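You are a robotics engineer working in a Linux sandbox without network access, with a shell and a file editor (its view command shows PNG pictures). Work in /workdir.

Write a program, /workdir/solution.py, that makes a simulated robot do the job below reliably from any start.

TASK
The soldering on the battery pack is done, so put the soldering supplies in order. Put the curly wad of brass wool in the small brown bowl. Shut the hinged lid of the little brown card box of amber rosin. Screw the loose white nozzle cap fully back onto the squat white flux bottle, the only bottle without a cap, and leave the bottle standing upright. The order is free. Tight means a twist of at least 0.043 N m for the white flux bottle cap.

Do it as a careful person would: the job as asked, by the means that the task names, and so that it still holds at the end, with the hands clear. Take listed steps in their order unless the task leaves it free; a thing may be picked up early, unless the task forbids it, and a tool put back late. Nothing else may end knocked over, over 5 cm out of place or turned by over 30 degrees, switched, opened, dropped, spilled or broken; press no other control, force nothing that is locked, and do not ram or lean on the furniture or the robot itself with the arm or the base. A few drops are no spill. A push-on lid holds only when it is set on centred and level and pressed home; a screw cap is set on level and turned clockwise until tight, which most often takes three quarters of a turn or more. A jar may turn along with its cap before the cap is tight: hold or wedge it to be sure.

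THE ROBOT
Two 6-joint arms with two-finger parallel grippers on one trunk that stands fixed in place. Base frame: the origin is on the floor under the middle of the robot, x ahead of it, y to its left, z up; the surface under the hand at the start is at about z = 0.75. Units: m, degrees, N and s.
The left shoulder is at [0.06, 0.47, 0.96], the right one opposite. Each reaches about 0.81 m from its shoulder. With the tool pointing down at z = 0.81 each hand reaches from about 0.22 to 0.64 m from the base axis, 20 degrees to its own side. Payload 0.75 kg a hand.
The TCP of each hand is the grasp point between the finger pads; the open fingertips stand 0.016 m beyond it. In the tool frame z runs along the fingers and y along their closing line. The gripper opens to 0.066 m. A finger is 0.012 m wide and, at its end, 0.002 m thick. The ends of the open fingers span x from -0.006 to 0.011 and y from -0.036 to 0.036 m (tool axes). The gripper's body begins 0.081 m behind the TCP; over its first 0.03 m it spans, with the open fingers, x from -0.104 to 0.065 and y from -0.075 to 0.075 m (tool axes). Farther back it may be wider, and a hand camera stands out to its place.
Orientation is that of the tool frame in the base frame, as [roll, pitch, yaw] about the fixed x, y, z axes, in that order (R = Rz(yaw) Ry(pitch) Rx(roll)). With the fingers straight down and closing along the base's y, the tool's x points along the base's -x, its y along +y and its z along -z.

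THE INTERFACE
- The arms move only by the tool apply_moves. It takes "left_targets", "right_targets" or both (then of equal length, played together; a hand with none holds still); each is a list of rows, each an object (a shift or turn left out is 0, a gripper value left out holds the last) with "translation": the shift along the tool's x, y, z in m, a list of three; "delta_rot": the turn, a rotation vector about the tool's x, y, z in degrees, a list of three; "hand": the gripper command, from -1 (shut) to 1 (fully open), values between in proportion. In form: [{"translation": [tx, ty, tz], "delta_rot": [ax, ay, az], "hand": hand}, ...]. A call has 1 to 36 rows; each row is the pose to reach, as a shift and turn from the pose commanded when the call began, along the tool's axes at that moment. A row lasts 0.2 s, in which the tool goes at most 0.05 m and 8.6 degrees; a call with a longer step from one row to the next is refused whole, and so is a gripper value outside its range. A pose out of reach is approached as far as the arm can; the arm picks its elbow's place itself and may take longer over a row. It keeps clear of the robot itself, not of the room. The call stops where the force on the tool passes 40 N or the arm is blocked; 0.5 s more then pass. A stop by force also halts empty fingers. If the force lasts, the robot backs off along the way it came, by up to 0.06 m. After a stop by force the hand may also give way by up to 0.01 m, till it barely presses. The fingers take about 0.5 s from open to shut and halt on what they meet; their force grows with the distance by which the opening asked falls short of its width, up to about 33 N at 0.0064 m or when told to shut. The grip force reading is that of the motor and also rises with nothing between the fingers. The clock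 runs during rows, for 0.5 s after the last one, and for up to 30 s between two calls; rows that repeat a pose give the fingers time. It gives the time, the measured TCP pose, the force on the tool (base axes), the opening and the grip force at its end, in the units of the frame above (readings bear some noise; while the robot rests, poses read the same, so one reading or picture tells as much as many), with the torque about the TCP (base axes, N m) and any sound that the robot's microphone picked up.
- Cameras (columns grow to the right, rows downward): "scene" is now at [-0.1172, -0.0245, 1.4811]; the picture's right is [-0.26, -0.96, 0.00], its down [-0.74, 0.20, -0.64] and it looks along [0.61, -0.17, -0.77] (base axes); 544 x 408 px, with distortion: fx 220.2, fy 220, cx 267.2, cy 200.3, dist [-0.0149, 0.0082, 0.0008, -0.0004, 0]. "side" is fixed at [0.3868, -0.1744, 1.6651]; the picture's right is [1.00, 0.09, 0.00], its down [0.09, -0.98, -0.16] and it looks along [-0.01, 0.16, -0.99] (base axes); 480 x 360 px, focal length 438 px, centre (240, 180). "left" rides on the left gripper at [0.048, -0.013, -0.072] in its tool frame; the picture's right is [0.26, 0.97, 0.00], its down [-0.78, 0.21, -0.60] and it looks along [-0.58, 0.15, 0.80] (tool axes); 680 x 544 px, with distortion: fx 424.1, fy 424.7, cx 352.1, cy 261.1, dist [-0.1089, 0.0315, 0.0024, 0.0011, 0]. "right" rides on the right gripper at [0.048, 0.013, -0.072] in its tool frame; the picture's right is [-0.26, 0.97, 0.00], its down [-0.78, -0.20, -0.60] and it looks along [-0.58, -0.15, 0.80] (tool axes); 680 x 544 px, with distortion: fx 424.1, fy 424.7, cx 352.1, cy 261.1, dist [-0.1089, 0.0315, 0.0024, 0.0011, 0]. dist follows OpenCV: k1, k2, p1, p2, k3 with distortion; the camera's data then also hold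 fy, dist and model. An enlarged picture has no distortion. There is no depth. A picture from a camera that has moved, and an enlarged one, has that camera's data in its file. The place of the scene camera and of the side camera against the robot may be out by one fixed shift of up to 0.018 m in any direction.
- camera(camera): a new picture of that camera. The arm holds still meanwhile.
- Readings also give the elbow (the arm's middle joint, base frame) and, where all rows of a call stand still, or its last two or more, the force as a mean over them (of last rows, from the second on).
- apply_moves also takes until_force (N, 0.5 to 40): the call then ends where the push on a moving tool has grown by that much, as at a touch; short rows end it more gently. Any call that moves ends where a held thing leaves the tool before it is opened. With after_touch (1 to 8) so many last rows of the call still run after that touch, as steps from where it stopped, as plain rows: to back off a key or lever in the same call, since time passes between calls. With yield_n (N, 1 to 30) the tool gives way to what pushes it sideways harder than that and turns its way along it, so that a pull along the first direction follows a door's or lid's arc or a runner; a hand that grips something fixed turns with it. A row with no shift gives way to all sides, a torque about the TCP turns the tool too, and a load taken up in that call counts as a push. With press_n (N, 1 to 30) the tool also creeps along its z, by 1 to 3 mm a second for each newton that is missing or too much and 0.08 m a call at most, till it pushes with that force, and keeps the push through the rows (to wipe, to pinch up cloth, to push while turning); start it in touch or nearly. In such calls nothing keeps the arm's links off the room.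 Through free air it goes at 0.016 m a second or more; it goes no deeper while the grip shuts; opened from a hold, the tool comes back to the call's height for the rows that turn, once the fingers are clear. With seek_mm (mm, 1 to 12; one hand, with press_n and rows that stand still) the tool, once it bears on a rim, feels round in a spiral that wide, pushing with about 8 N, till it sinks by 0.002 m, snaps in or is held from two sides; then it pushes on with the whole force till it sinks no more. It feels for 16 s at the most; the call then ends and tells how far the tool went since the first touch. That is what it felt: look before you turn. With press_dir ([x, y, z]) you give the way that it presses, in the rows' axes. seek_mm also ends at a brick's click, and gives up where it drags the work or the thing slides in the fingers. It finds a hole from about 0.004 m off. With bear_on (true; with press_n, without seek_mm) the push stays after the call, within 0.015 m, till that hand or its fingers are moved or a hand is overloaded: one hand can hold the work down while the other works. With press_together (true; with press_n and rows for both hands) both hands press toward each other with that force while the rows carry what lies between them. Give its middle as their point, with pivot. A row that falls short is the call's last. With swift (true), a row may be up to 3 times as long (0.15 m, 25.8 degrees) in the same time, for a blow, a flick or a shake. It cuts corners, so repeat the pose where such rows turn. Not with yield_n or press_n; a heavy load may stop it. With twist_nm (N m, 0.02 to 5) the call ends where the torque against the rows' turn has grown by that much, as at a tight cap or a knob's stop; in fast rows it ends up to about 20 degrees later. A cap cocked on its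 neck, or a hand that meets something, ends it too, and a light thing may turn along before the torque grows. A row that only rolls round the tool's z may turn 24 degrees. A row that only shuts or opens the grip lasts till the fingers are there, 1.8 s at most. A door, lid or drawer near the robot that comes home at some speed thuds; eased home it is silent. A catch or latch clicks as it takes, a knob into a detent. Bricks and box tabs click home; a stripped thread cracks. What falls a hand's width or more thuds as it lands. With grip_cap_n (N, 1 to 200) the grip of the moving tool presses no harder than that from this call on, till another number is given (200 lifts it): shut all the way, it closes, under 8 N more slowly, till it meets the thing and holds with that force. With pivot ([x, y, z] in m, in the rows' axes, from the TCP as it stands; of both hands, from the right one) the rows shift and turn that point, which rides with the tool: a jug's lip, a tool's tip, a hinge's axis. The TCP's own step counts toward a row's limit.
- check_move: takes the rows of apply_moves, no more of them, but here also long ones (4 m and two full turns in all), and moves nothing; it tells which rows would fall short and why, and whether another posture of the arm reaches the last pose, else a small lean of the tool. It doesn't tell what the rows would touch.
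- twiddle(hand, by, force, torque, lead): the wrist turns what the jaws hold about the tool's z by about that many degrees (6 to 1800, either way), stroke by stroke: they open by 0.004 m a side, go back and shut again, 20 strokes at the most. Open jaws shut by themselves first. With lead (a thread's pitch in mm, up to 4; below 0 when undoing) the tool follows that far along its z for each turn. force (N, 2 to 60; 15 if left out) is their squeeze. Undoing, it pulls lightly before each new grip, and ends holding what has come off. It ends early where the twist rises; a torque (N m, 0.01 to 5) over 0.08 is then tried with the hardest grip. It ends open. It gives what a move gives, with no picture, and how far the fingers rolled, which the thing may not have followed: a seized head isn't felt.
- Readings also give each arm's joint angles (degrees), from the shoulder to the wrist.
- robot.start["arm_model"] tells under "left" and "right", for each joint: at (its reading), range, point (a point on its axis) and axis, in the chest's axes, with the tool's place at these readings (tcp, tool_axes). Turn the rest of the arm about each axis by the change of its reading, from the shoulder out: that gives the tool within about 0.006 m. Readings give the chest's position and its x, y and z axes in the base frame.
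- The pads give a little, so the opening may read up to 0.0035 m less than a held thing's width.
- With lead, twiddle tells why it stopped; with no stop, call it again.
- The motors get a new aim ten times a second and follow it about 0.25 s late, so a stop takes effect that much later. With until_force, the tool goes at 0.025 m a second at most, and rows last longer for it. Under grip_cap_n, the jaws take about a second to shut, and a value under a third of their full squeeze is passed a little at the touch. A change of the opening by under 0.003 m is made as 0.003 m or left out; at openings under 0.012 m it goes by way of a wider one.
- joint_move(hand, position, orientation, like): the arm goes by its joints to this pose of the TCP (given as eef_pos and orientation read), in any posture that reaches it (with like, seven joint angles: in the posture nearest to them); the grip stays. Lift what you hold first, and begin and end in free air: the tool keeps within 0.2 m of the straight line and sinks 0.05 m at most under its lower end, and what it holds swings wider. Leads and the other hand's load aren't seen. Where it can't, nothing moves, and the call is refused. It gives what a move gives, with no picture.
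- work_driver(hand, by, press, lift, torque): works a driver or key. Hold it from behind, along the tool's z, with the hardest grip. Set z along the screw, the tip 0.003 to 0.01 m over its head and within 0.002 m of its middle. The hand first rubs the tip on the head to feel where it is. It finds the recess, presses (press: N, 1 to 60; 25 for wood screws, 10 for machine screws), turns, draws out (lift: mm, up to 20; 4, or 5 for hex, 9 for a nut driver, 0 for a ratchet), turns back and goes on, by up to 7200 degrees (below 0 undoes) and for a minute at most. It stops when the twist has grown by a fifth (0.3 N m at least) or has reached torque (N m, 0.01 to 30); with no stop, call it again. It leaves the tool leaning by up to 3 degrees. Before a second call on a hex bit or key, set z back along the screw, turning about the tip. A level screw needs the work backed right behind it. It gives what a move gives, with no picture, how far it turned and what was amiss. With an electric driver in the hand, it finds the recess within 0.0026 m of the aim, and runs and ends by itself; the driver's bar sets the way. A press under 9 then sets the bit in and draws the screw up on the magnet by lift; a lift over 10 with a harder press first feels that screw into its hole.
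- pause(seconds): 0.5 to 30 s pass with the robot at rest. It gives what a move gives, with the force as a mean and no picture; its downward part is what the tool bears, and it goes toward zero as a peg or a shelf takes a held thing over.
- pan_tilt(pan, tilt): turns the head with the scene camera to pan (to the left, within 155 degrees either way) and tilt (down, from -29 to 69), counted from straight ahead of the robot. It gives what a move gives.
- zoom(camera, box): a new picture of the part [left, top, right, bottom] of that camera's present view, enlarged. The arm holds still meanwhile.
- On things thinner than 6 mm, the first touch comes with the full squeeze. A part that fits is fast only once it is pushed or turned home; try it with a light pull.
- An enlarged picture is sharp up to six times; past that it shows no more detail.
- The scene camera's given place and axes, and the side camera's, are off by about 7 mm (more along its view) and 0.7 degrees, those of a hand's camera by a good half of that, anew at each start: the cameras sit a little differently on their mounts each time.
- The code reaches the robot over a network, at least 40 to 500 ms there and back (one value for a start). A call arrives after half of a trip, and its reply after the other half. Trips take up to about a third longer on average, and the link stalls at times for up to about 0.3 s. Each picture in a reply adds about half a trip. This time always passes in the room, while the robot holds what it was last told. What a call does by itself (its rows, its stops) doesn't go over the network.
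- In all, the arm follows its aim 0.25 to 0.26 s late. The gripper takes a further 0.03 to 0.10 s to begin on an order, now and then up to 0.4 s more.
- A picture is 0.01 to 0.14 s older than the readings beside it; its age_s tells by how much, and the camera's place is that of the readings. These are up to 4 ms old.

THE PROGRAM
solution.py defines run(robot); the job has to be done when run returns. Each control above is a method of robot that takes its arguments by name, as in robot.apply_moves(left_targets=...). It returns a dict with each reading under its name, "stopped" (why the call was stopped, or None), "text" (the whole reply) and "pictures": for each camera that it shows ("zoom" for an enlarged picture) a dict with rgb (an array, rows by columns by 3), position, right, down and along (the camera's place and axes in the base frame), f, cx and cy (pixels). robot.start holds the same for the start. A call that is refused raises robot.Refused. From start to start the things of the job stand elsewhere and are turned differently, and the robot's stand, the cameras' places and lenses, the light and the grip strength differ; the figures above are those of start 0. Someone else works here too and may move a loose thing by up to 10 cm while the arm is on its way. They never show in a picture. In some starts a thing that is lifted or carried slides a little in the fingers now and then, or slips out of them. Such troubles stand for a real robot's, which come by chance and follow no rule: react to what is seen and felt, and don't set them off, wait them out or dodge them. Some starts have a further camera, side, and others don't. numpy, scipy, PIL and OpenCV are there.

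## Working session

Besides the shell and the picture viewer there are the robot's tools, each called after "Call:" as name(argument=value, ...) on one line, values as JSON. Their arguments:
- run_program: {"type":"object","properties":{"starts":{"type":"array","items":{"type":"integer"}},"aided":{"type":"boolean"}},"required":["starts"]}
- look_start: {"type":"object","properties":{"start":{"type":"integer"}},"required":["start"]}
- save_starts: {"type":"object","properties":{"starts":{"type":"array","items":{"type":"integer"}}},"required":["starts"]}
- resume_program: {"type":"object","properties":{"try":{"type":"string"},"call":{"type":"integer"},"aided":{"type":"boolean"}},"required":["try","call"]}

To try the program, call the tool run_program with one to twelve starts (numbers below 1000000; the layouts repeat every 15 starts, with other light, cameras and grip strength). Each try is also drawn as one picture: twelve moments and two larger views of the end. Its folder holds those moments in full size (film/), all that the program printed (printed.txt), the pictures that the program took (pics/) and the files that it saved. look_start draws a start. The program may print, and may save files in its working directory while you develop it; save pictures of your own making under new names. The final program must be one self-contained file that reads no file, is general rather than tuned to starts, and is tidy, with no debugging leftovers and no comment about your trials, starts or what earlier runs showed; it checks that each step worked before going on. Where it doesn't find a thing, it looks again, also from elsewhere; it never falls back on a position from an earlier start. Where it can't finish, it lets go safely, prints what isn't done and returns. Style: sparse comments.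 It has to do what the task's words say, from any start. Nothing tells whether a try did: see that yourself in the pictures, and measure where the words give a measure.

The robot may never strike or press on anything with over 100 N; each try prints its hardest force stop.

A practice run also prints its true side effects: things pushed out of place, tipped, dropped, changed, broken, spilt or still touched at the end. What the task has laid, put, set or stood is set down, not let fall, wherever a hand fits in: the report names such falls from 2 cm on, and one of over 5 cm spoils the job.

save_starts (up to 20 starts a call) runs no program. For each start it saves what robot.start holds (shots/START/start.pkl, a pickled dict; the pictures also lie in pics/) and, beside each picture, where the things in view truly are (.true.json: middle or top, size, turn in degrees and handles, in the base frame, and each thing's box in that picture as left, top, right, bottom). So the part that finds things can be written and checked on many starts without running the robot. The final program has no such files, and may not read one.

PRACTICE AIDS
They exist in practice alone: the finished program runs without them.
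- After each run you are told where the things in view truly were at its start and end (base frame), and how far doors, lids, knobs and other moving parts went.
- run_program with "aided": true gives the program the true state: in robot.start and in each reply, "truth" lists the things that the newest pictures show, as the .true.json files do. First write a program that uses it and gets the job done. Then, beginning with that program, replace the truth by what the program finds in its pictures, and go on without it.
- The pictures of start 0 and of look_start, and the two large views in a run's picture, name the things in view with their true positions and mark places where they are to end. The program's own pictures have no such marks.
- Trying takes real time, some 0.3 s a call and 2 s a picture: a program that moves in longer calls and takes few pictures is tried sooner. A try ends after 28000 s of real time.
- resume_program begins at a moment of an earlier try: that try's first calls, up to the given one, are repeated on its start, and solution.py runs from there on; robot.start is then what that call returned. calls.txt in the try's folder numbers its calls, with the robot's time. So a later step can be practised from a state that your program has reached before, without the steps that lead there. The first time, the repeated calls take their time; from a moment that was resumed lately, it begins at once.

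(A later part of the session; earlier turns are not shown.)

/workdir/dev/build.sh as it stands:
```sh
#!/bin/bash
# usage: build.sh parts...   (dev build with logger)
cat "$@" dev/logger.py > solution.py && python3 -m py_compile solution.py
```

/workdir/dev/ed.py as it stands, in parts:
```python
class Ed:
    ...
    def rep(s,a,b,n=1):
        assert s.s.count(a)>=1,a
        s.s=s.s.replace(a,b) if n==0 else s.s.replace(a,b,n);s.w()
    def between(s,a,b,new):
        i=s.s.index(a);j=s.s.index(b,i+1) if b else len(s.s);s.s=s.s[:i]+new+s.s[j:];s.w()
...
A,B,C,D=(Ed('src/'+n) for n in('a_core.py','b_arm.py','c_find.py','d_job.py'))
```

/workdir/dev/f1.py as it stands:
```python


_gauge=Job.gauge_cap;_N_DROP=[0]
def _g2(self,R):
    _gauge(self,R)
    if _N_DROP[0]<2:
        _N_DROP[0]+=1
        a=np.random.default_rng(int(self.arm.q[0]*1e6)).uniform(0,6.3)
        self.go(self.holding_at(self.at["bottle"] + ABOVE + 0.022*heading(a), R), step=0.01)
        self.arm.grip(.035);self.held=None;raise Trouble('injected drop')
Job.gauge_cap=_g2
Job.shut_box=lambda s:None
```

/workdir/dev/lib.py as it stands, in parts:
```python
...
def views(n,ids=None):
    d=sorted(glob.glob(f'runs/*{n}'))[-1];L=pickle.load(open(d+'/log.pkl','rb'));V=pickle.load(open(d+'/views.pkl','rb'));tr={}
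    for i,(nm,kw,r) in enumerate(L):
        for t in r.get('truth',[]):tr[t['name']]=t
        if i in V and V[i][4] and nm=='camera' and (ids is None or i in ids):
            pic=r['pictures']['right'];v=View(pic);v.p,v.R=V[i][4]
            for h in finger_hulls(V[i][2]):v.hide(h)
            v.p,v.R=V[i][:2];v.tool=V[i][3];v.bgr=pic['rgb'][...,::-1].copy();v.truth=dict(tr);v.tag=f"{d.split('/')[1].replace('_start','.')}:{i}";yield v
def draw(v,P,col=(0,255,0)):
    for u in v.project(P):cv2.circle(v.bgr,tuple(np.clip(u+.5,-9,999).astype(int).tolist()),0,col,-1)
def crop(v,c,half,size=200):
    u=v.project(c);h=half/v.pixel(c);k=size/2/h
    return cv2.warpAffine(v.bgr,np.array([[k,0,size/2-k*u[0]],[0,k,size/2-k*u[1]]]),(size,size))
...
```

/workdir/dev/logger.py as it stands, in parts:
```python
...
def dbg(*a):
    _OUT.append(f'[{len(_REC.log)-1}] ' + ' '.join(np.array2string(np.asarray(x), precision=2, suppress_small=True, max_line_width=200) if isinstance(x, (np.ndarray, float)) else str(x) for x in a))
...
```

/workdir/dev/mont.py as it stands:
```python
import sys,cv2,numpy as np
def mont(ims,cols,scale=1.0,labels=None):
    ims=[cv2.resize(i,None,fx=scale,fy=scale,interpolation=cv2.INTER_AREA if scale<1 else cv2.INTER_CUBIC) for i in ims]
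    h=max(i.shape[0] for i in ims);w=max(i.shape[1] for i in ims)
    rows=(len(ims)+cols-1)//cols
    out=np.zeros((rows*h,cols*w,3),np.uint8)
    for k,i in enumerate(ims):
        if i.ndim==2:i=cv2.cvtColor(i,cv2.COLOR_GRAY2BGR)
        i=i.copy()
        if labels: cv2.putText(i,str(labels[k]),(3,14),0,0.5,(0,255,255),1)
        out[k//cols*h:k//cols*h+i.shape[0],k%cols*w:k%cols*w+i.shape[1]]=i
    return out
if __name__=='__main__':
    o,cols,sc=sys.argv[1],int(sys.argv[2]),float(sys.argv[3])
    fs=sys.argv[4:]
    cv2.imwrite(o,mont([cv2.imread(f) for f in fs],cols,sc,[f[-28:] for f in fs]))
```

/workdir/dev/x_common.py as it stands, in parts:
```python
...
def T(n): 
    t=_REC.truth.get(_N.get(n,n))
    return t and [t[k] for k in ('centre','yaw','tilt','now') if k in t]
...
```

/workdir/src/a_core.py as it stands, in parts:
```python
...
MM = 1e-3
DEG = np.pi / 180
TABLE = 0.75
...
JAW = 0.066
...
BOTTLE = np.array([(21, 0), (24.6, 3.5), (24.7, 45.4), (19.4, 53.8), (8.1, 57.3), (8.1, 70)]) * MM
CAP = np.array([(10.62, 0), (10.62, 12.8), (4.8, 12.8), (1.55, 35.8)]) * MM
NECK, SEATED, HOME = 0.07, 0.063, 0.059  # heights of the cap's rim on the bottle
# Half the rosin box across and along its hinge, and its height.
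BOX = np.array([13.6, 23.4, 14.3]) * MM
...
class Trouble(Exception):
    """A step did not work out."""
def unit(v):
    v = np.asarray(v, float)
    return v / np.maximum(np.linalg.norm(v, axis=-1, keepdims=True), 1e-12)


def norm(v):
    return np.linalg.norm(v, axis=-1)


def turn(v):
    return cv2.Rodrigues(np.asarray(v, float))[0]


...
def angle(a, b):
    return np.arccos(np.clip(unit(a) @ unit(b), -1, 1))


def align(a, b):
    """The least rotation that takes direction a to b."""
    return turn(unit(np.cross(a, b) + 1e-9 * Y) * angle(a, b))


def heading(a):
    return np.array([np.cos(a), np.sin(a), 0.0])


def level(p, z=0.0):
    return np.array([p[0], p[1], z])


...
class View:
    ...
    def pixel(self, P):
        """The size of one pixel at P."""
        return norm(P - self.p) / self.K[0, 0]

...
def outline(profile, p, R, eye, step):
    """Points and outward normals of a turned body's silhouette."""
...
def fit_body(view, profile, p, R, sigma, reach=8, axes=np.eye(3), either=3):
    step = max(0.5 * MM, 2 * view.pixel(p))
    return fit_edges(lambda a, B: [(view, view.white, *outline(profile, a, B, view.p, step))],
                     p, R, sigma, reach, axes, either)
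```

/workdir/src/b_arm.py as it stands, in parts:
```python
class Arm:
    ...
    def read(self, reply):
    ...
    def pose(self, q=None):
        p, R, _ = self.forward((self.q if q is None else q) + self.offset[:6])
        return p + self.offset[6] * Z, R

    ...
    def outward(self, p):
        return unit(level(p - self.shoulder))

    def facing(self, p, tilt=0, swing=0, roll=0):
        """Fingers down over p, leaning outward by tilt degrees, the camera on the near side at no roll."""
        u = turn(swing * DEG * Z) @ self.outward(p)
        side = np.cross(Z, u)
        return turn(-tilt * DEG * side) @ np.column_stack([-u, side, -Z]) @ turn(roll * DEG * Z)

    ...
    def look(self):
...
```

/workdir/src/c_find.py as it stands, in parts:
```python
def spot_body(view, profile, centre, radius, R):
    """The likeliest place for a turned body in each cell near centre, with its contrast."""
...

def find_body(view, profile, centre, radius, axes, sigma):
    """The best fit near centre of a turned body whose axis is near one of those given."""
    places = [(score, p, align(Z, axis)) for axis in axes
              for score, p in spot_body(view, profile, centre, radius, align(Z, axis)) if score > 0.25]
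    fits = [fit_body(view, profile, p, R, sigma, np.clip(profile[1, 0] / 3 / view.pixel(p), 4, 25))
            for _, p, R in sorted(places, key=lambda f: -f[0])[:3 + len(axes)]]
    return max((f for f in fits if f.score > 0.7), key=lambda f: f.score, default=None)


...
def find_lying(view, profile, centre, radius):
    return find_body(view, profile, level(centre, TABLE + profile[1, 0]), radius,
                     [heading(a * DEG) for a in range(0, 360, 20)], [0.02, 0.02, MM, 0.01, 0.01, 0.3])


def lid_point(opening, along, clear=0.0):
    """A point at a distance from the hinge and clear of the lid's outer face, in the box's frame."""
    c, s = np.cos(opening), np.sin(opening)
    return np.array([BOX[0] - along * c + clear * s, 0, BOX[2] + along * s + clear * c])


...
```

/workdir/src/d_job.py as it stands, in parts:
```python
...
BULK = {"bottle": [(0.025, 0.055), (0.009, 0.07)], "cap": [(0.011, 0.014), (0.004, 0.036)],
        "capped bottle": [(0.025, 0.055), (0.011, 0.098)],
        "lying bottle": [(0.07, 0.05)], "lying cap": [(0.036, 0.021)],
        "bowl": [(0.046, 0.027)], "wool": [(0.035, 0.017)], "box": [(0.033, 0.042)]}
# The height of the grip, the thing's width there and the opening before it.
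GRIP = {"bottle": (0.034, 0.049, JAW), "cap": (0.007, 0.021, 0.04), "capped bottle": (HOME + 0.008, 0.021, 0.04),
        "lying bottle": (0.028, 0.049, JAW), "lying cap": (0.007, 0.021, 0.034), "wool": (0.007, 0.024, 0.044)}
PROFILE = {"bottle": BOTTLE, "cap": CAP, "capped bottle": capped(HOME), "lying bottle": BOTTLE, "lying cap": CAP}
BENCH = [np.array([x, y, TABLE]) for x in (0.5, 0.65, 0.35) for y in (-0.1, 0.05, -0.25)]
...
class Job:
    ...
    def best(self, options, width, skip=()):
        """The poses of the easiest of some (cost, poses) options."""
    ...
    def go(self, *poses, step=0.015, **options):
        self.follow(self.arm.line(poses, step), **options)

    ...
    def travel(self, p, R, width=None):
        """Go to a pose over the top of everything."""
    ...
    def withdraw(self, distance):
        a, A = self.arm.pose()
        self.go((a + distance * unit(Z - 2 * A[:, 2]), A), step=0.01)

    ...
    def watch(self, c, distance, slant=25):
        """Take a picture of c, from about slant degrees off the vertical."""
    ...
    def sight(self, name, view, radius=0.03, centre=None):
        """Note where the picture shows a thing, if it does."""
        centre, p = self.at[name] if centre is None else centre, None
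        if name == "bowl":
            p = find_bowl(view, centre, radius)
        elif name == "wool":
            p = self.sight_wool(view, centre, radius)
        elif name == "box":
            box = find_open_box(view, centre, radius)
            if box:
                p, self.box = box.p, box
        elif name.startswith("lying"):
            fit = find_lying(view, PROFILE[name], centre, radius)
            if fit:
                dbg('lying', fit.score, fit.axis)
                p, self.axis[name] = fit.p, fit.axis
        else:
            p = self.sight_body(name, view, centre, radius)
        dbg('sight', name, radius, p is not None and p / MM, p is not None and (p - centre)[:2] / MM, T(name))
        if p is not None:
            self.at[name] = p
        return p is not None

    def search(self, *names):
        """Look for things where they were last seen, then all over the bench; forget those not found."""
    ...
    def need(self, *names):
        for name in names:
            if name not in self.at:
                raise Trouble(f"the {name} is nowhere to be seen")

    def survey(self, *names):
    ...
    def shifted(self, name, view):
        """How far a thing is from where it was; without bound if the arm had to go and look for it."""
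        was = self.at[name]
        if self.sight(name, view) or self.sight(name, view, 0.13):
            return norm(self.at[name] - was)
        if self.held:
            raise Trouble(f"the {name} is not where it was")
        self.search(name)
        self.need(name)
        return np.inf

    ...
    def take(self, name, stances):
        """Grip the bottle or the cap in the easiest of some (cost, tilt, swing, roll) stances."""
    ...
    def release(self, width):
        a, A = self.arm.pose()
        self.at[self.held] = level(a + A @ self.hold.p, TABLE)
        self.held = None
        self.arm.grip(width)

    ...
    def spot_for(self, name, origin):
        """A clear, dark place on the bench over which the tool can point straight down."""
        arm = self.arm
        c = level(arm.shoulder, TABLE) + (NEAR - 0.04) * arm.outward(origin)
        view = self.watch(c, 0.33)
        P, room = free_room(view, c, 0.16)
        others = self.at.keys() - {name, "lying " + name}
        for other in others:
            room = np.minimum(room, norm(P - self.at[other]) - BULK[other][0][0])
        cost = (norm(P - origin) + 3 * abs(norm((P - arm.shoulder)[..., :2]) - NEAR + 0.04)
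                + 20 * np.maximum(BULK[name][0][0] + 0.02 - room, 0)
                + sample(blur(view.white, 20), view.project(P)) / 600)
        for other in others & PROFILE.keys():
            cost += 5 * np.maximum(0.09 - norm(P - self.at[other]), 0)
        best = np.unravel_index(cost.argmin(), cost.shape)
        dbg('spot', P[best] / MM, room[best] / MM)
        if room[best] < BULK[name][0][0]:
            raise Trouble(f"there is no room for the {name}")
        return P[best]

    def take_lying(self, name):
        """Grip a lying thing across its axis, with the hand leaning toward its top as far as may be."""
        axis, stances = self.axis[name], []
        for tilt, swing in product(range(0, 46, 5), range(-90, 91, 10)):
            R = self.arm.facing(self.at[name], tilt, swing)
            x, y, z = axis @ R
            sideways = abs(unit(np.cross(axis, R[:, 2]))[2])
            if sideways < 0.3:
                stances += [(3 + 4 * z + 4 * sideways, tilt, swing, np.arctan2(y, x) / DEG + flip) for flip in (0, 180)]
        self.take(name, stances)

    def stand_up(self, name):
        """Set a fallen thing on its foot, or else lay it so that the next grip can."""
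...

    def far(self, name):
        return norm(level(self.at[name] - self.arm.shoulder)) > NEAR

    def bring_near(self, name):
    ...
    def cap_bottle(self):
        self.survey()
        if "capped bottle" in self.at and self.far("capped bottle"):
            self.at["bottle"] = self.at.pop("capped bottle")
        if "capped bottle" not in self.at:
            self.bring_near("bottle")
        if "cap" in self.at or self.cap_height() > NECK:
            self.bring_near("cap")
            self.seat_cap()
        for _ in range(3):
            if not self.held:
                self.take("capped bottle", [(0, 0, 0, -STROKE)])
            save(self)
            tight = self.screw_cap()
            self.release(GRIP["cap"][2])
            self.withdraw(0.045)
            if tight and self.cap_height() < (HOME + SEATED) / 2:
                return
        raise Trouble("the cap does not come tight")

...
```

```bash
cd /workdir && cat > dev/t20.py <<'E'
exec(open('dev/lib.py').read())
ims=[];tags=[]
for run,ids in (('025_start120',[188,195,198,202]),('025_start122',[210,216,219,222]),('025_start134',[190,197,215,218])):
    for v in views(run,ids):
        t=v.truth['white flux bottle cap'];print(v.tag,{k:t[k] for k in t if k not in('name','box')})
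        ims.append(crop(v,np.array(t['centre']),0.05,300));tags.append(v.tag)
cv2.imwrite('view/a.png',mont(ims,4,1,tags))
E
python3 dev/t20.py
```

```text
025.120:188 {'centre': [0.409, -0.229, 0.758], 'size': [0.021, 0.021, 0.036], 'yaw': -80.0, 'tilt': 112, 'foot_top_z': [0.74, 0.776]}
025.120:195 {'centre': [0.409, -0.229, 0.758], 'size': [0.021, 0.021, 0.036], 'yaw': -80.0, 'tilt': 112, 'foot_top_z': [0.74, 0.776]}
025.120:198 {'centre': [0.409, -0.229, 0.758], 'size': [0.021, 0.021, 0.036], 'yaw': -80.0, 'tilt': 112, 'foot_top_z': [0.74, 0.776]}
025.120:202 {'centre': [0.409, -0.229, 0.758], 'size': [0.021, 0.021, 0.036], 'yaw': -80.0, 'tilt': 112, 'foot_top_z': [0.74, 0.776]}
025.122:210 {'centre': [0.397, -0.046, 0.758], 'size': [0.021, 0.021, 0.036], 'yaw': 22.0, 'tilt': 112, 'foot_top_z': [0.74, 0.776]}
025.122:216 {'centre': [0.397, -0.046, 0.758], 'size': [0.021, 0.021, 0.036], 'yaw': 22.0, 'tilt': 112, 'foot_top_z': [0.74, 0.776]}
025.122:219 {'centre': [0.397, -0.046, 0.758], 'size': [0.021, 0.021, 0.036], 'yaw': 22.0, 'tilt': 112, 'foot_top_z': [0.74, 0.776]}
025.122:222 {'centre': [0.397, -0.046, 0.758], 'size': [0.021, 0.021, 0.036], 'yaw': 22.0, 'tilt': 112, 'foot_top_z': [0.74, 0.776]}
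025.134:190 {'centre': [0.311, -0.026, 0.766], 'size': [0.021, 0.021, 0.036], 'yaw': 36.0, 'tilt': 72, 'foot_top_z': [0.747, 0.785]}
025.134:197 {'centre': [0.311, -0.026, 0.766], 'size': [0.021, 0.021, 0.036], 'yaw': 36.0, 'tilt': 72, 'foot_top_z': [0.747, 0.785]}
025.134:215 {'centre': [0.311, -0.026, 0.766], 'size': [0.021, 0.021, 0.036], 'yaw': 36.0, 'tilt': 72, 'foot_top_z': [0.747, 0.785]}
025.134:218 {'centre': [0.311, -0.026, 0.766], 'size': [0.021, 0.021, 0.036], 'yaw': 36.0, 'tilt': 72, 'foot_top_z': [0.747, 0.785]}
```

View /workdir/view/a.png

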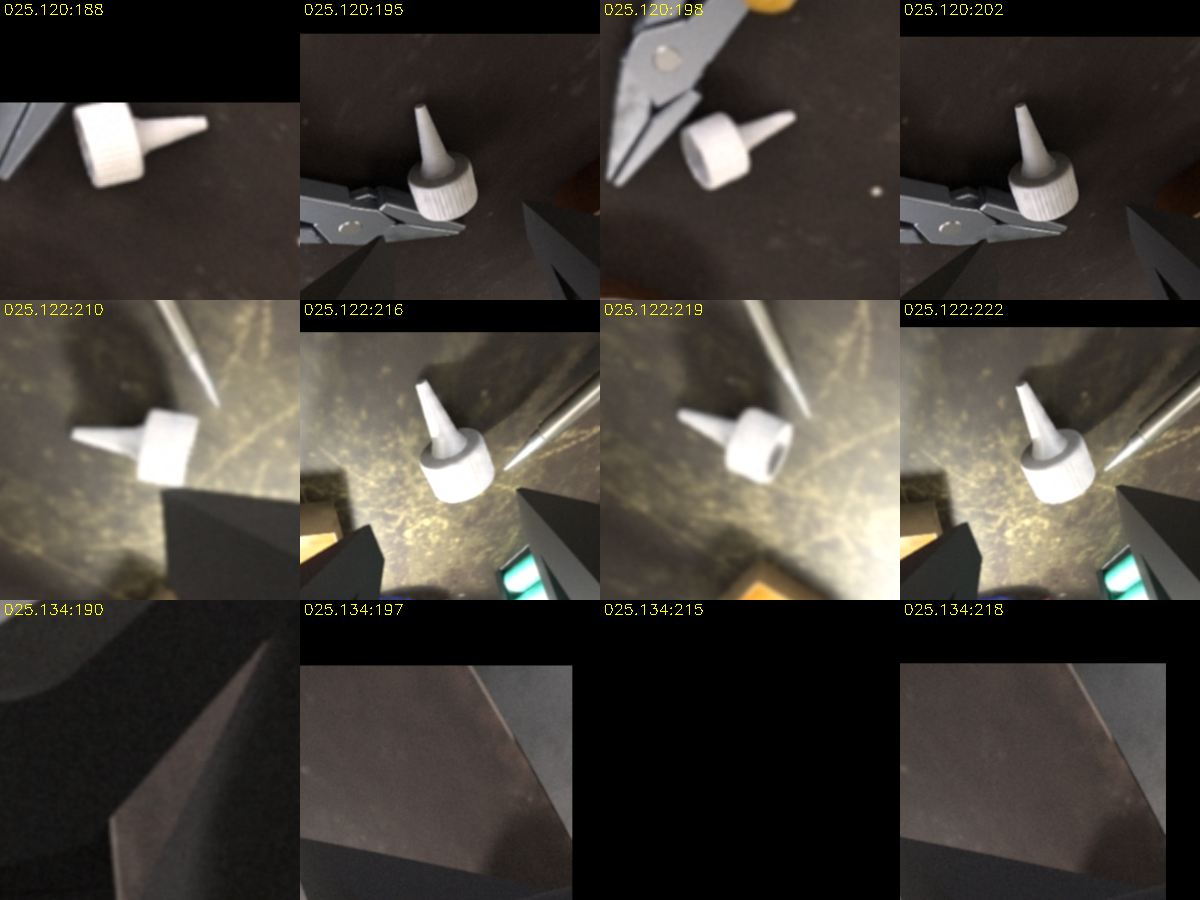

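```bash
cd /workdir && cp -r src dev/src_bak_025 && cat dev/ed.py && python3 - <<'E'
exec(open('dev/ed.py').read())
C.between('def find_body(','def lid_point(','''def find_body(view, profile, centre, radius, stances, sigma, least):
    """The best fit near centre of a turned body in one of some (height, axis) stances."""
    places = []
    for height, axis in stances:
        R = align(Z, axis)
        places += [(*spot, R) for spot in spot_body(view, profile, level(centre, TABLE + height), radius, R)]
    fits = [fit_body(view, profile, p, R, sigma, np.clip(profile[1, 0] / 3 / view.pixel(p), 4, 25))
            for score, p, R in sorted(places, key=lambda f: -f[0])[:4 + len(stances) // 2] if score > 0.25]
    return max((f for f in fits if f.score > least), key=lambda f: f.score, default=None)


def find_standing(view, profile, centre, radius, loose):
    sigma = np.r_[0.02, 0.02, loose * MM, loose * 0.6 * DEG, loose * 0.6 * DEG, 0.01]
    return find_body(view, profile, centre, radius, [(0, Z)], sigma, 0.7)


def find_fallen_cap(view, centre, radius):
    """The cap on its side, either level or resting on its nozzle."""
    stances = [(CAP[1] @ (np.cos(dip), np.sin(dip)), heading(a * DEG) - np.tan(dip) * Z)
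               for dip, a in product((0, DIP), range(0, 360, 24))]
    return find_body(view, CAP, centre, radius, stances, [0.02, 0.02, 2 * MM, 0.03, 0.03, 0.3], 0.7)


''')
A.rep('''# Half the rosin box''','''DIP = 21.5 * DEG  # the slope of a fallen cap that rests on its nozzle
# Half the rosin box''')
E
cat > dev/t20.py <<'E'
exec(open('dev/lib.py').read())
ims=[];tags=[]
for run,ids in (('025_start120',[188,195,198,202]),('025_start122',[210,216,219,222]),('025_start134',[190,197,215,231])):
    for v in views(run,ids):
        t=v.truth['white flux bottle cap'];c=np.array(t['centre']);t0=time.time()
        f=find_fallen_cap(v,c,0.1)
        print(v.tag,c,f and (f.p+.018*f.axis-c)/MM,f and (f.axis,f.score),time.time()-t0)
        if f: draw(v,outline(CAP,f.p,f.R,v.p,MM)[0]);c=f.p
        ims.append(crop(v,c,0.05,300));tags.append(v.tag)
cv2.imwrite('view/a.png',mont(ims,4,1,tags))
E
python3 dev/t20.py
```

```text
class Ed:
    def __init__(s,f):s.f=f;s.s=open(f).read()
    def rep(s,a,b,n=1):
        assert s.s.count(a)>=1,a
        s.s=s.s.replace(a,b) if n==0 else s.s.replace(a,b,n);s.w()
    def between(s,a,b,new):
        i=s.s.index(a);j=s.s.index(b,i+1) if b else len(s.s);s.s=s.s[:i]+new+s.s[j:];s.w()
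    def w(s):open(s.f,'w').write(s.s)
A,B,C,D=(Ed('src/'+n) for n in('a_core.py','b_arm.py','c_find.py','d_job.py'))
025.120:188 [ 0.41 -0.23  0.76] [-3.76 -2.07  0.64] (array([-0.5 ,  0.76, -0.41]), np.float64(0.9512195121951219)) 1.82969069480896
025.120:195 [ 0.41 -0.23  0.76] [-4.58 -2.91  0.72] (array([-0.51,  0.79, -0.34]), np.float64(0.9044585987261147)) 1.9965226650238037
025.120:198 [ 0.41 -0.23  0.76] [-4.72 -3.7   1.1 ] (array([-0.47,  0.78, -0.42]), np.float64(1.0)) 2.3672235012054443
025.120:202 [ 0.41 -0.23  0.76] [-4.51 -2.62  0.9 ] (array([-0.51,  0.79, -0.34]), np.float64(0.9371069182389937)) 1.978395938873291
025.122:210 [ 0.4  -0.05  0.76] [ 0.96 -7.3  -0.39] (array([ 0.39, -0.83, -0.41]), np.float64(0.9367088607594937)) 2.312875270843506
025.122:216 [ 0.4  -0.05  0.76] [ 2.62 -7.67  0.32] (array([ 0.37, -0.86, -0.34]), np.float64(0.9176470588235294)) 1.813305377960205
025.122:219 [ 0.4  -0.05  0.76] [-0.92 -9.74  0.87] (array([ 0.41, -0.81, -0.41]), np.float64(1.0)) 2.263103485107422
025.122:222 [ 0.4  -0.05  0.76] [ 2.44 -7.36  0.54] (array([ 0.37, -0.87, -0.33]), np.float64(0.9161676646706587)) 1.9565479755401611
025.134:190 [ 0.31 -0.03  0.77] [ 64.13 -26.64  -7.86] (array([ 0.28,  0.88, -0.37]), np.float64(0.7741935483870969)) 1.3379297256469727
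025.134:197 [ 0.31 -0.03  0.77] None None 1.4409425258636475
025.134:215 [ 0.31 -0.03  0.77] [ 59.07 -43.49  -5.78] (array([-0.13, -0.99, -0.02]), np.float64(0.7948717948717948)) 0.696631908416748
025.134:231 [ 0.31 -0.03  0.77] [ 64.44 -24.07  -7.84] (array([ 0.4 ,  0.85, -0.35]), np.float64(0.7692307692307693)) 1.4033048152923584
```

View /workdir/view/a.png

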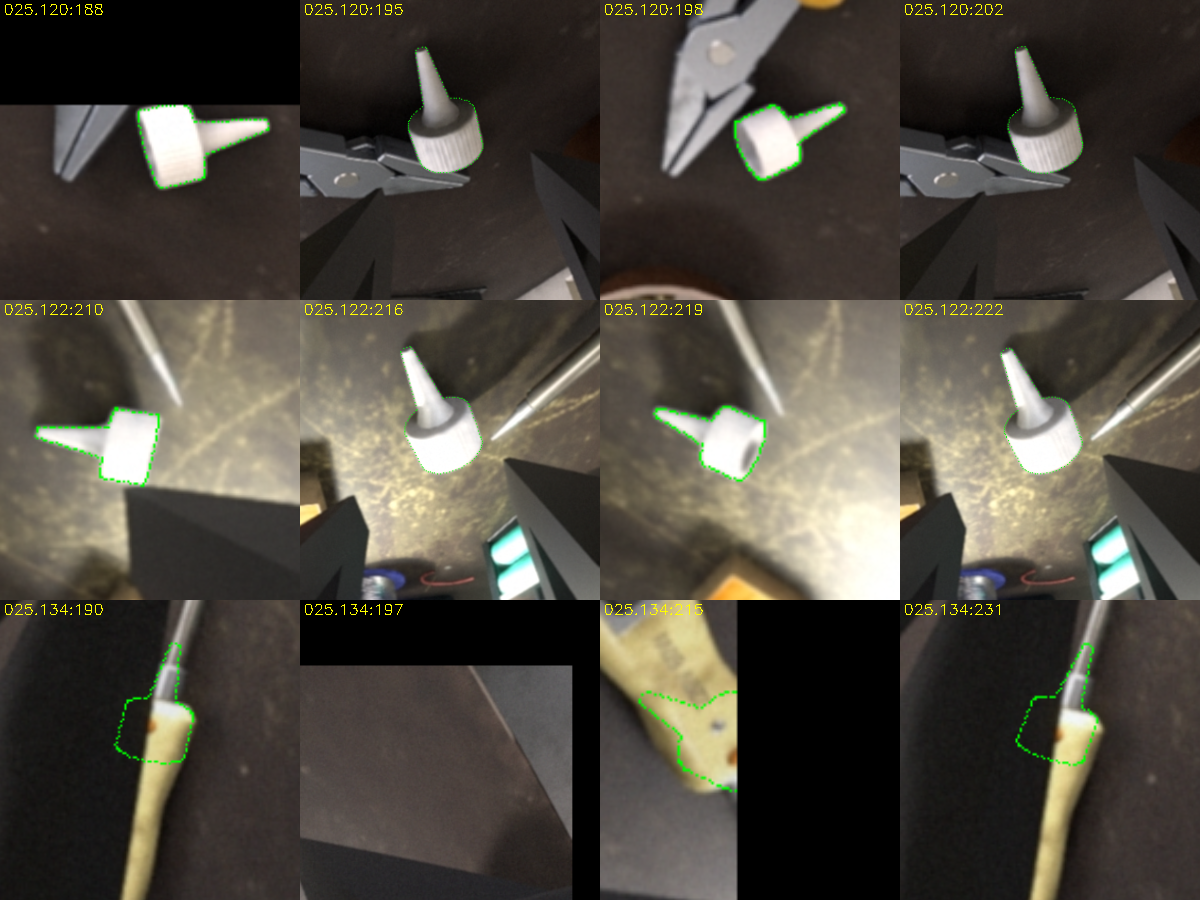

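```bash
cd /workdir && python3 - <<'E'
exec(open('dev/ed.py').read())
C.rep("[0.02, 0.02, 2 * MM, 0.03, 0.03, 0.3], 0.7)","[0.02, 0.02, 2 * MM, 0.03, 0.03, 0.3], 0.84)")
D.rep('''        "capped bottle": [(0.025, 0.055), (0.011, 0.098)],
        "lying bottle": [(0.07, 0.05)], "lying cap": [(0.036, 0.021)],
''','''        "capped bottle": [(0.025, 0.055), (0.011, 0.098)], "fallen cap": [(0.036, 0.025)],
''')
D.rep('''"lying bottle": (0.028, 0.049, JAW), "lying cap": (0.007, 0.021, 0.034),''','''"fallen cap": (0.007, 0.021, 0.034),''')
D.rep(''', "lying bottle": BOTTLE, "lying cap": CAP}''',''', "fallen cap": CAP}''')
D.rep('''        elif name.startswith("lying"):
            fit = find_lying(view, PROFILE[name], centre, radius)
''','''        elif name == "fallen cap":
            fit = find_fallen_cap(view, centre, radius)
''')
D.rep('{name, "lying " + name}','{name, "fallen " + name}')
D.between('    def take_lying(','    def far(','''    def take_fallen_cap(self):
        """Grip the cap across its axis, with the hand leaning toward its nozzle as far as may be."""
        axis, stances = self.axis["fallen cap"], []
        for tilt, swing in product(range(0, 46, 5), range(-90, 91, 10)):
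            R = self.arm.facing(self.at["fallen cap"], tilt, swing)
            x, y, z = axis @ R
            sideways = abs(unit(np.cross(axis, R[:, 2]))[2])
            if sideways < 0.3:
                roll = np.arctan2(y, x) / DEG
                stances += [(3 + 4 * z + 4 * sideways, tilt, swing, roll + flip) for flip in (0, 180)]
        self.take("fallen cap", stances)

    def stand_cap(self):
        """Set the fallen cap on its rim, or else lay it so that the next grip can."""
        arm = self.arm
        for _ in range(3):
            self.search("fallen cap")
            self.need("fallen cap")
            goal = self.spot_for("cap", self.at["fallen cap"])
            self.take_fallen_cap()
            self.held, self.at["cap"] = "cap", self.at.pop("fallen cap")
            leans = [arm.facing(goal, *stance) for stance in product(range(15, 56, 4), range(-60, 61, 15), (0, 180))]
            leans = [(4 * angle(R @ self.hold.axis, Z), R) for R in leans if angle(R @ self.hold.axis, Z) < 32 * DEG]
            spins = [turn(spin * DEG * Z) @ arm.pose()[1] for spin in range(0, 360, 15)]
            options = []
            for cost, R in leans + [(8 + 3 * arm.outward(goal) @ R @ self.hold.axis, R) for R in spins]:
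                axis = R @ self.hold.axis
                p = goal + (CAP @ (norm(axis[:2]), -axis[2])).max() * Z - R @ self.hold.p
                options.append((cost, [(p + 0.02 * Z, R), (p, R)]))
            above, down = self.best(options, arm.width)
            self.travel(*above)
            self.go(down, step=0.004)
            dbg('stand', down[1] @ self.hold.axis, arm.look() and T('cap'))
            self.release(GRIP["cap"][2])
            self.withdraw(CAP[-1, 1])
            if self.sight("cap", self.watch(goal, 0.22), 0.05):
                return
            self.at["fallen cap"] = self.at.pop("cap")
        raise Trouble("the cap cannot be stood up")

''')
D.rep('''        if name not in self.at:
            self.stand_up(name)
''','''        self.need(name)
''')
D.rep('''            self.bring_near("cap")
''','''            if "cap" not in self.at:
                self.stand_cap()
            self.bring_near("cap")
''')
E
dev/build.sh src/*.py dev/x_common.py dev/f1.py && echo ok
```

```text
ok
```

Call:
run_program(starts=[120,122,125], aided=true)

```text
start 120: the program ran to its end; ended at 2048 s after 893 calls; force stops 0; side effects: flux bottle/cap tipped; picture: runs/026_start120/film.png
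truly, at the start (base frame, m): brass wool wad middle [0.479, -0.039, 0.758], turned 97.0 degrees; brown scrap bowl middle [0.516, -0.245, 0.764], turned -114.0 degrees; rosin box lid middle [0.469, 0.07, 0.779], turned to 110.0 degrees (shut 0.0, open 140.0); white flux bottle middle [0.567, -0.031, 0.785], turned 132.0 degrees; red balance wire middle [0.281, 0.131, 0.798]; white balance wire middle [0.272, 0.115, 0.797]; yellow balance wire middle [0.278, 0.14, 0.795]; red power lead middle [0.225, 0.112, 0.79]; bare battery pack middle [0.297, 0.124, 0.773], turned -106.0 degrees; iron switch middle [0.304, -0.115, 0.773], turned to -12.0 degrees (shut -12.0, open 12.0); work lamp head middle [0.512, 0.244, 0.919], turned to -0.0 degrees (shut -35.0, open 35.0); grey power lead middle [0.359, 0.191, 0.779]; soldering iron middle [0.328, -0.067, 0.76], turned -118.0 degrees; solder wire middle [0.413, 0.192, 0.78]; tweezers leg middle [0.287, 0.237, 0.754], turned to -0.0 degrees (shut 0.0, open 5.0); steel tweezers middle [0.287, 0.251, 0.754], turned -69.0 degrees
truly, at the end (base frame, m): brass wool wad middle [0.519, -0.245, 0.773], turned 78.0 degrees; brown scrap bowl middle [0.52, -0.243, 0.764], turned -113.0 degrees; rosin box lid middle [0.469, 0.07, 0.779], turned to 110.0 degrees (shut 0.0, open 140.0); white flux bottle middle [0.445, -0.122, 0.785], turned 171.0 degrees; combination pliers middle [0.352, -0.251, 0.758], turned -90.0 degrees; pliers handle middle [0.325, -0.273, 0.758], turned to 0.0 degrees (shut 0.0, open 32.0); iron switch middle [0.304, -0.115, 0.773], turned to -12.0 degrees (shut -12.0, open 12.0); soldering iron middle [0.328, -0.067, 0.76], turned -118.0 degrees; white flux bottle cap middle [0.367, -0.067, 0.76], turned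 116.0 degrees; work lamp head middle [0.512, 0.244, 0.919], turned to -0.0 degrees (shut -35.0, open 35.0); yellow balance wire middle [0.278, 0.14, 0.795]; red balance wire middle [0.281, 0.131, 0.798]; white balance wire middle [0.272, 0.115, 0.797]; grey power lead middle [0.359, 0.191, 0.779]; tweezers leg middle [0.287, 0.237, 0.754], turned to -0.0 degrees (shut 0.0, open 5.0); steel tweezers middle [0.287, 0.251, 0.754], turned -69.0 degrees
truly, parts that move: rosin box lid turns from 0 (shut) to 140 (open) degrees: 110 at the start, 110 to 110 on the way, 110 at the end; iron switch turns from -12 (shut) to 12 (open) degrees: -12 at the start, -12 to -12 on the way, -12 at the end; work lamp head turns from -35 (shut) to 35 (open) degrees: -0 at the start, -0 to -0 on the way, -0 at the end; tweezers leg turns from 0 (shut) to 5 (open) degrees: -0 at the start, -0 to -0 on the way, -0 at the end; pliers handle turns from 0 (shut) to 32 (open) degrees: 0 at the start, 0 to 0 on the way, 0 at the end; glue gun trigger turns from 0 (shut) to 20 (open) degrees: -0 at the start, -0 to -0 on the way, -0 at the end
Not done: the flux bottle is not capped (the fallen cap could not be gripped).

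start 122: the program ran to its end; ended at 1198 s after 694 calls; force stops 0; side effects: flux bottle/cap tipped; picture: runs/026_start122/film.png
truly, at the start (base frame, m): brass wool wad middle [0.434, -0.117, 0.758], turned -90.0 degrees; brown scrap bowl middle [0.527, -0.325, 0.764], turned 69.0 degrees; rosin box lid middle [0.469, 0.02, 0.779], turned to 110.0 degrees (shut 0.0, open 140.0); white flux bottle middle [0.516, -0.092, 0.785], turned 15.0 degrees; work lamp head middle [0.512, 0.193, 0.919], turned to -0.0 degrees (shut -35.0, open 35.0); red balance wire middle [0.281, 0.081, 0.798]; yellow balance wire middle [0.278, 0.09, 0.795]; white balance wire middle [0.272, 0.065, 0.797]; grey power lead middle [0.359, 0.141, 0.779]; bare battery pack middle [0.297, 0.074, 0.773], turned -106.0 degrees; solder wire middle [0.413, 0.142, 0.78]; red power lead middle [0.225, 0.062, 0.79]; solder spool middle [0.425, 0.14, 0.763], turned -90.0 degrees; pink wire offcut middle [0.371, 0.15, 0.751]; steel tweezers middle [0.287, 0.201, 0.754], turned -69.0 degrees; tweezers leg middle [0.287, 0.187, 0.754], turned to -0.0 degrees (shut 0.0, open 5.0)
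truly, at the end (base frame, m): brass wool wad middle [0.535, -0.324, 0.772], turned -115.0 degrees; brown scrap bowl middle [0.533, -0.325, 0.764], turned 70.0 degrees; rosin box lid middle [0.469, 0.02, 0.779], turned to 110.0 degrees (shut 0.0, open 140.0); white flux bottle middle [0.439, -0.112, 0.785], turned 18.0 degrees; iron switch middle [0.304, -0.165, 0.773], turned to -12.0 degrees (shut -12.0, open 12.0); soldering iron middle [0.328, -0.117, 0.76], turned -118.0 degrees; combination pliers middle [0.352, -0.301, 0.758], turned -90.0 degrees; pliers handle middle [0.324, -0.323, 0.758], turned to 0.0 degrees (shut 0.0, open 32.0); work lamp head middle [0.512, 0.193, 0.919], turned to -0.0 degrees (shut -35.0, open 35.0); direct socket middle [0.414, 0.382, 0.805], turned -88.0 degrees; test bulb middle [0.471, 0.454, 0.876], turned -88.0 degrees; rosin box middle [0.45, 0.02, 0.757], turned -90.0 degrees; grey spare knob middle [0.366, 0.39, 0.785], turned to -0.0 degrees (shut -135.0, open 135.0); yellow balance wire middle [0.278, 0.09, 0.795]; red balance wire middle [0.281, 0.081, 0.798]; steel tweezers middle [0.287, 0.201, 0.754], turned -69.0 degrees
truly, parts that move: rosin box lid turns from 0 (shut) to 140 (open) degrees: 110 at the start, 110 to 110 on the way, 110 at the end; work lamp head turns from -35 (shut) to 35 (open) degrees: -0 at the start, -0 to -0 on the way, -0 at the end; tweezers leg turns from 0 (shut) to 5 (open) degrees: -0 at the start, -0 to -0 on the way, -0 at the end; iron switch turns from -12 (shut) to 12 (open) degrees: -12 at the start, -12 to -12 on the way, -12 at the end; pliers handle turns from 0 (shut) to 32 (open) degrees: 0 at the start, 0 to 0 on the way, 0 at the end; grey spare knob turns from -135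 (shut) to 135 (open) degrees: -0 at the start, -0 to -0 on the way, -0 at the end; glue gun trigger turns from 0 (shut) to 20 (open) degrees: -0 at the start, -0 to -0 on the way, -0 at the end
Not done: the flux bottle is not capped (the cap is nowhere to be seen).

start 125: the program ran to its end; ended at 637 s after 319 calls; force stops 0; side effects: flux bottle/cap tipped; picture: runs/026_start125/film.png
truly, at the start (base frame, m): brass wool wad middle [0.445, -0.048, 0.758], turned -156.0 degrees; brown scrap bowl middle [0.568, -0.283, 0.764], turned -91.0 degrees; rosin box lid middle [0.469, 0.07, 0.779], turned to 110.0 degrees (shut 0.0, open 140.0); white flux bottle middle [0.527, -0.054, 0.785], turned 88.0 degrees; red balance wire middle [0.281, 0.131, 0.798]; yellow balance wire middle [0.278, 0.14, 0.795]; white balance wire middle [0.272, 0.115, 0.797]; work lamp head middle [0.512, 0.243, 0.919], turned to -0.0 degrees (shut -35.0, open 35.0); grey power lead middle [0.359, 0.191, 0.779]; bare battery pack middle [0.297, 0.124, 0.773], turned -106.0 degrees; red power lead middle [0.225, 0.112, 0.79]; solder wire middle [0.413, 0.192, 0.78]; solder spool middle [0.425, 0.19, 0.763], turned -90.0 degrees; pink wire offcut middle [0.371, 0.2, 0.751]; steel tweezers middle [0.287, 0.251, 0.754], turned -69.0 degrees; tweezers leg middle [0.287, 0.237, 0.754], turned to -0.0 degrees (shut 0.0, open 5.0)
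truly, at the end (base frame, m): brass wool wad middle [0.572, -0.282, 0.77], turned 162.0 degrees; brown scrap bowl middle [0.569, -0.28, 0.764], turned -93.0 degrees; rosin box lid middle [0.469, 0.07, 0.779], turned to 110.0 degrees (shut 0.0, open 140.0); white flux bottle middle [0.441, -0.131, 0.785], turned 88.0 degrees; combination pliers middle [0.352, -0.251, 0.758], turned -90.0 degrees; pliers handle middle [0.324, -0.273, 0.758], turned to 0.0 degrees (shut 0.0, open 32.0); iron switch middle [0.304, -0.115, 0.773], turned to -12.0 degrees (shut -12.0, open 12.0); soldering iron middle [0.328, -0.067, 0.76], turned -118.0 degrees; work lamp head middle [0.512, 0.243, 0.919], turned to -0.0 degrees (shut -35.0, open 35.0); yellow balance wire middle [0.278, 0.14, 0.795]; red balance wire middle [0.281, 0.131, 0.798]; white balance wire middle [0.272, 0.115, 0.797]; grey power lead middle [0.359, 0.191, 0.779]; tweezers leg middle [0.287, 0.237, 0.754], turned to -0.0 degrees (shut 0.0, open 5.0); steel tweezers middle [0.287, 0.251, 0.754], turned -69.0 degrees; iron cord middle [0.331, -0.344, 0.683]
truly, parts that move: rosin box lid turns from 0 (shut) to 140 (open) degrees: 110 at the start, 110 to 110 on the way, 110 at the end; work lamp head turns from -35 (shut) to 35 (open) degrees: -0 at the start, -0 to -0 on the way, -0 at the end; tweezers leg turns from 0 (shut) to 5 (open) degrees: -0 at the start, -0 to -0 on the way, -0 at the end; pliers handle turns from 0 (shut) to 32 (open) degrees: 0 at the start, 0 to 0 on the way, 0 at the end; iron switch turns from -12 (shut) to 12 (open) degrees: -12 at the start, -12 to -12 on the way, -12 at the end; glue gun trigger turns from 0 (shut) to 20 (open) degrees: -0 at the start, -0 to -0 on the way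, -0 at the end
Not done: the flux bottle is not capped (there is no free way).
```

```bash
cd /workdir && for s in 120 122 125; do echo == $s; grep -nE "STEP|TROUBLE|lying|fallen|stand|clasp" runs/026_start$s/dbg.txt | sed -n '9,42p' | cut -c1-170 ; done
```

```text
== 120
104:[117] TROUBLE injected drop
106:[121] STEP cap_bottle
155:[193] sight fallen cap 0.22 False False None
157:[197] sight fallen cap 0.22 False False None
159:[201] sight fallen cap 0.22 False False None
161:[205] sight fallen cap 0.22 False False None
163:[208] sight fallen cap 0.22 False False None
165:[212] sight fallen cap 0.22 False False None
167:[215] sight fallen cap 0.22 False False None
169:[218] lying 1. [ 0.55  0.83 -0.03]
170:[218] sight fallen cap 0.22 [463.   -85.82 760.92] [ 113.   -135.82] None
174:[224] lying 0.93 [ 0.54  0.84 -0.03]
175:[224] sight fallen cap 0.03 [463.99 -83.87 761.21] [0.99 1.95] None
176:[226] sight fallen cap 0.03 False False None
177:[226] sight fallen cap 0.13 False False None
179:[229] sight fallen cap 0.22 False False None
181:[232] lying 0.89 [0.53 0.85 0.05]
182:[232] sight fallen cap 0.22 [462.1  -82.66 761.18] [-1.89  1.2 ] None
184:[236] lying 0.98 [ 0.54  0.84 -0.03]
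185:[236] sight fallen cap 0.03 [463.87 -83.75 760.83] [ 1.77 -1.09] None
186:[238] sight fallen cap 0.03 False False None
187:[238] sight fallen cap 0.13 False False None
189:[241] sight fallen cap 0.22 False False None
191:[244] lying 0.89 [0.53 0.85 0.05]
192:[244] sight fallen cap 0.22 [462.09 -82.17 761.42] [-1.78  1.58] None
194:[248] lying 0.97 [ 0.54  0.84 -0.03]
195:[248] sight fallen cap 0.03 [463.96 -83.63 760.98] [ 1.87 -1.46] None
196:[250] sight fallen cap 0.03 False False None
197:[250] sight fallen cap 0.13 False False None
199:[253] lying 0.88 [-0.8   0.48 -0.36]
200:[253] sight fallen cap 0.22 [449.37  64.68 765.33] [-14.59 148.31] None
202:[257] sight fallen cap 0.03 False False None
203:[257] sight fallen cap 0.13 False False None
205:[260] lying 0.97 [ 0.55  0.83 -0.05]
== 122
95:[110] TROUBLE injected drop
97:[114] STEP cap_bottle
203:[269] TROUBLE the cap is nowhere to be seen
205:[273] STEP cap_bottle
276:[367] TROUBLE the cap could not be gripped
278:[371] STEP cap_bottle
357:[489] TROUBLE the cap is nowhere to be seen
359:[493] STEP cap_bottle
433:[602] TROUBLE the cap is nowhere to be seen
435:[606] STEP cap_bottle
489:[687] TROUBLE the cap is nowhere to be seen
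== 125
98:[110] TROUBLE injected drop
100:[114] STEP cap_bottle
113:[128] TROUBLE there is no free way
115:[132] STEP cap_bottle
149:[182] TROUBLE there is no free way
151:[186] STEP cap_bottle
167:[205] TROUBLE there is no free way
169:[209] STEP cap_bottle
203:[259] TROUBLE there is no free way
205:[263] STEP cap_bottle
239:[313] TROUBLE there is no free way
```

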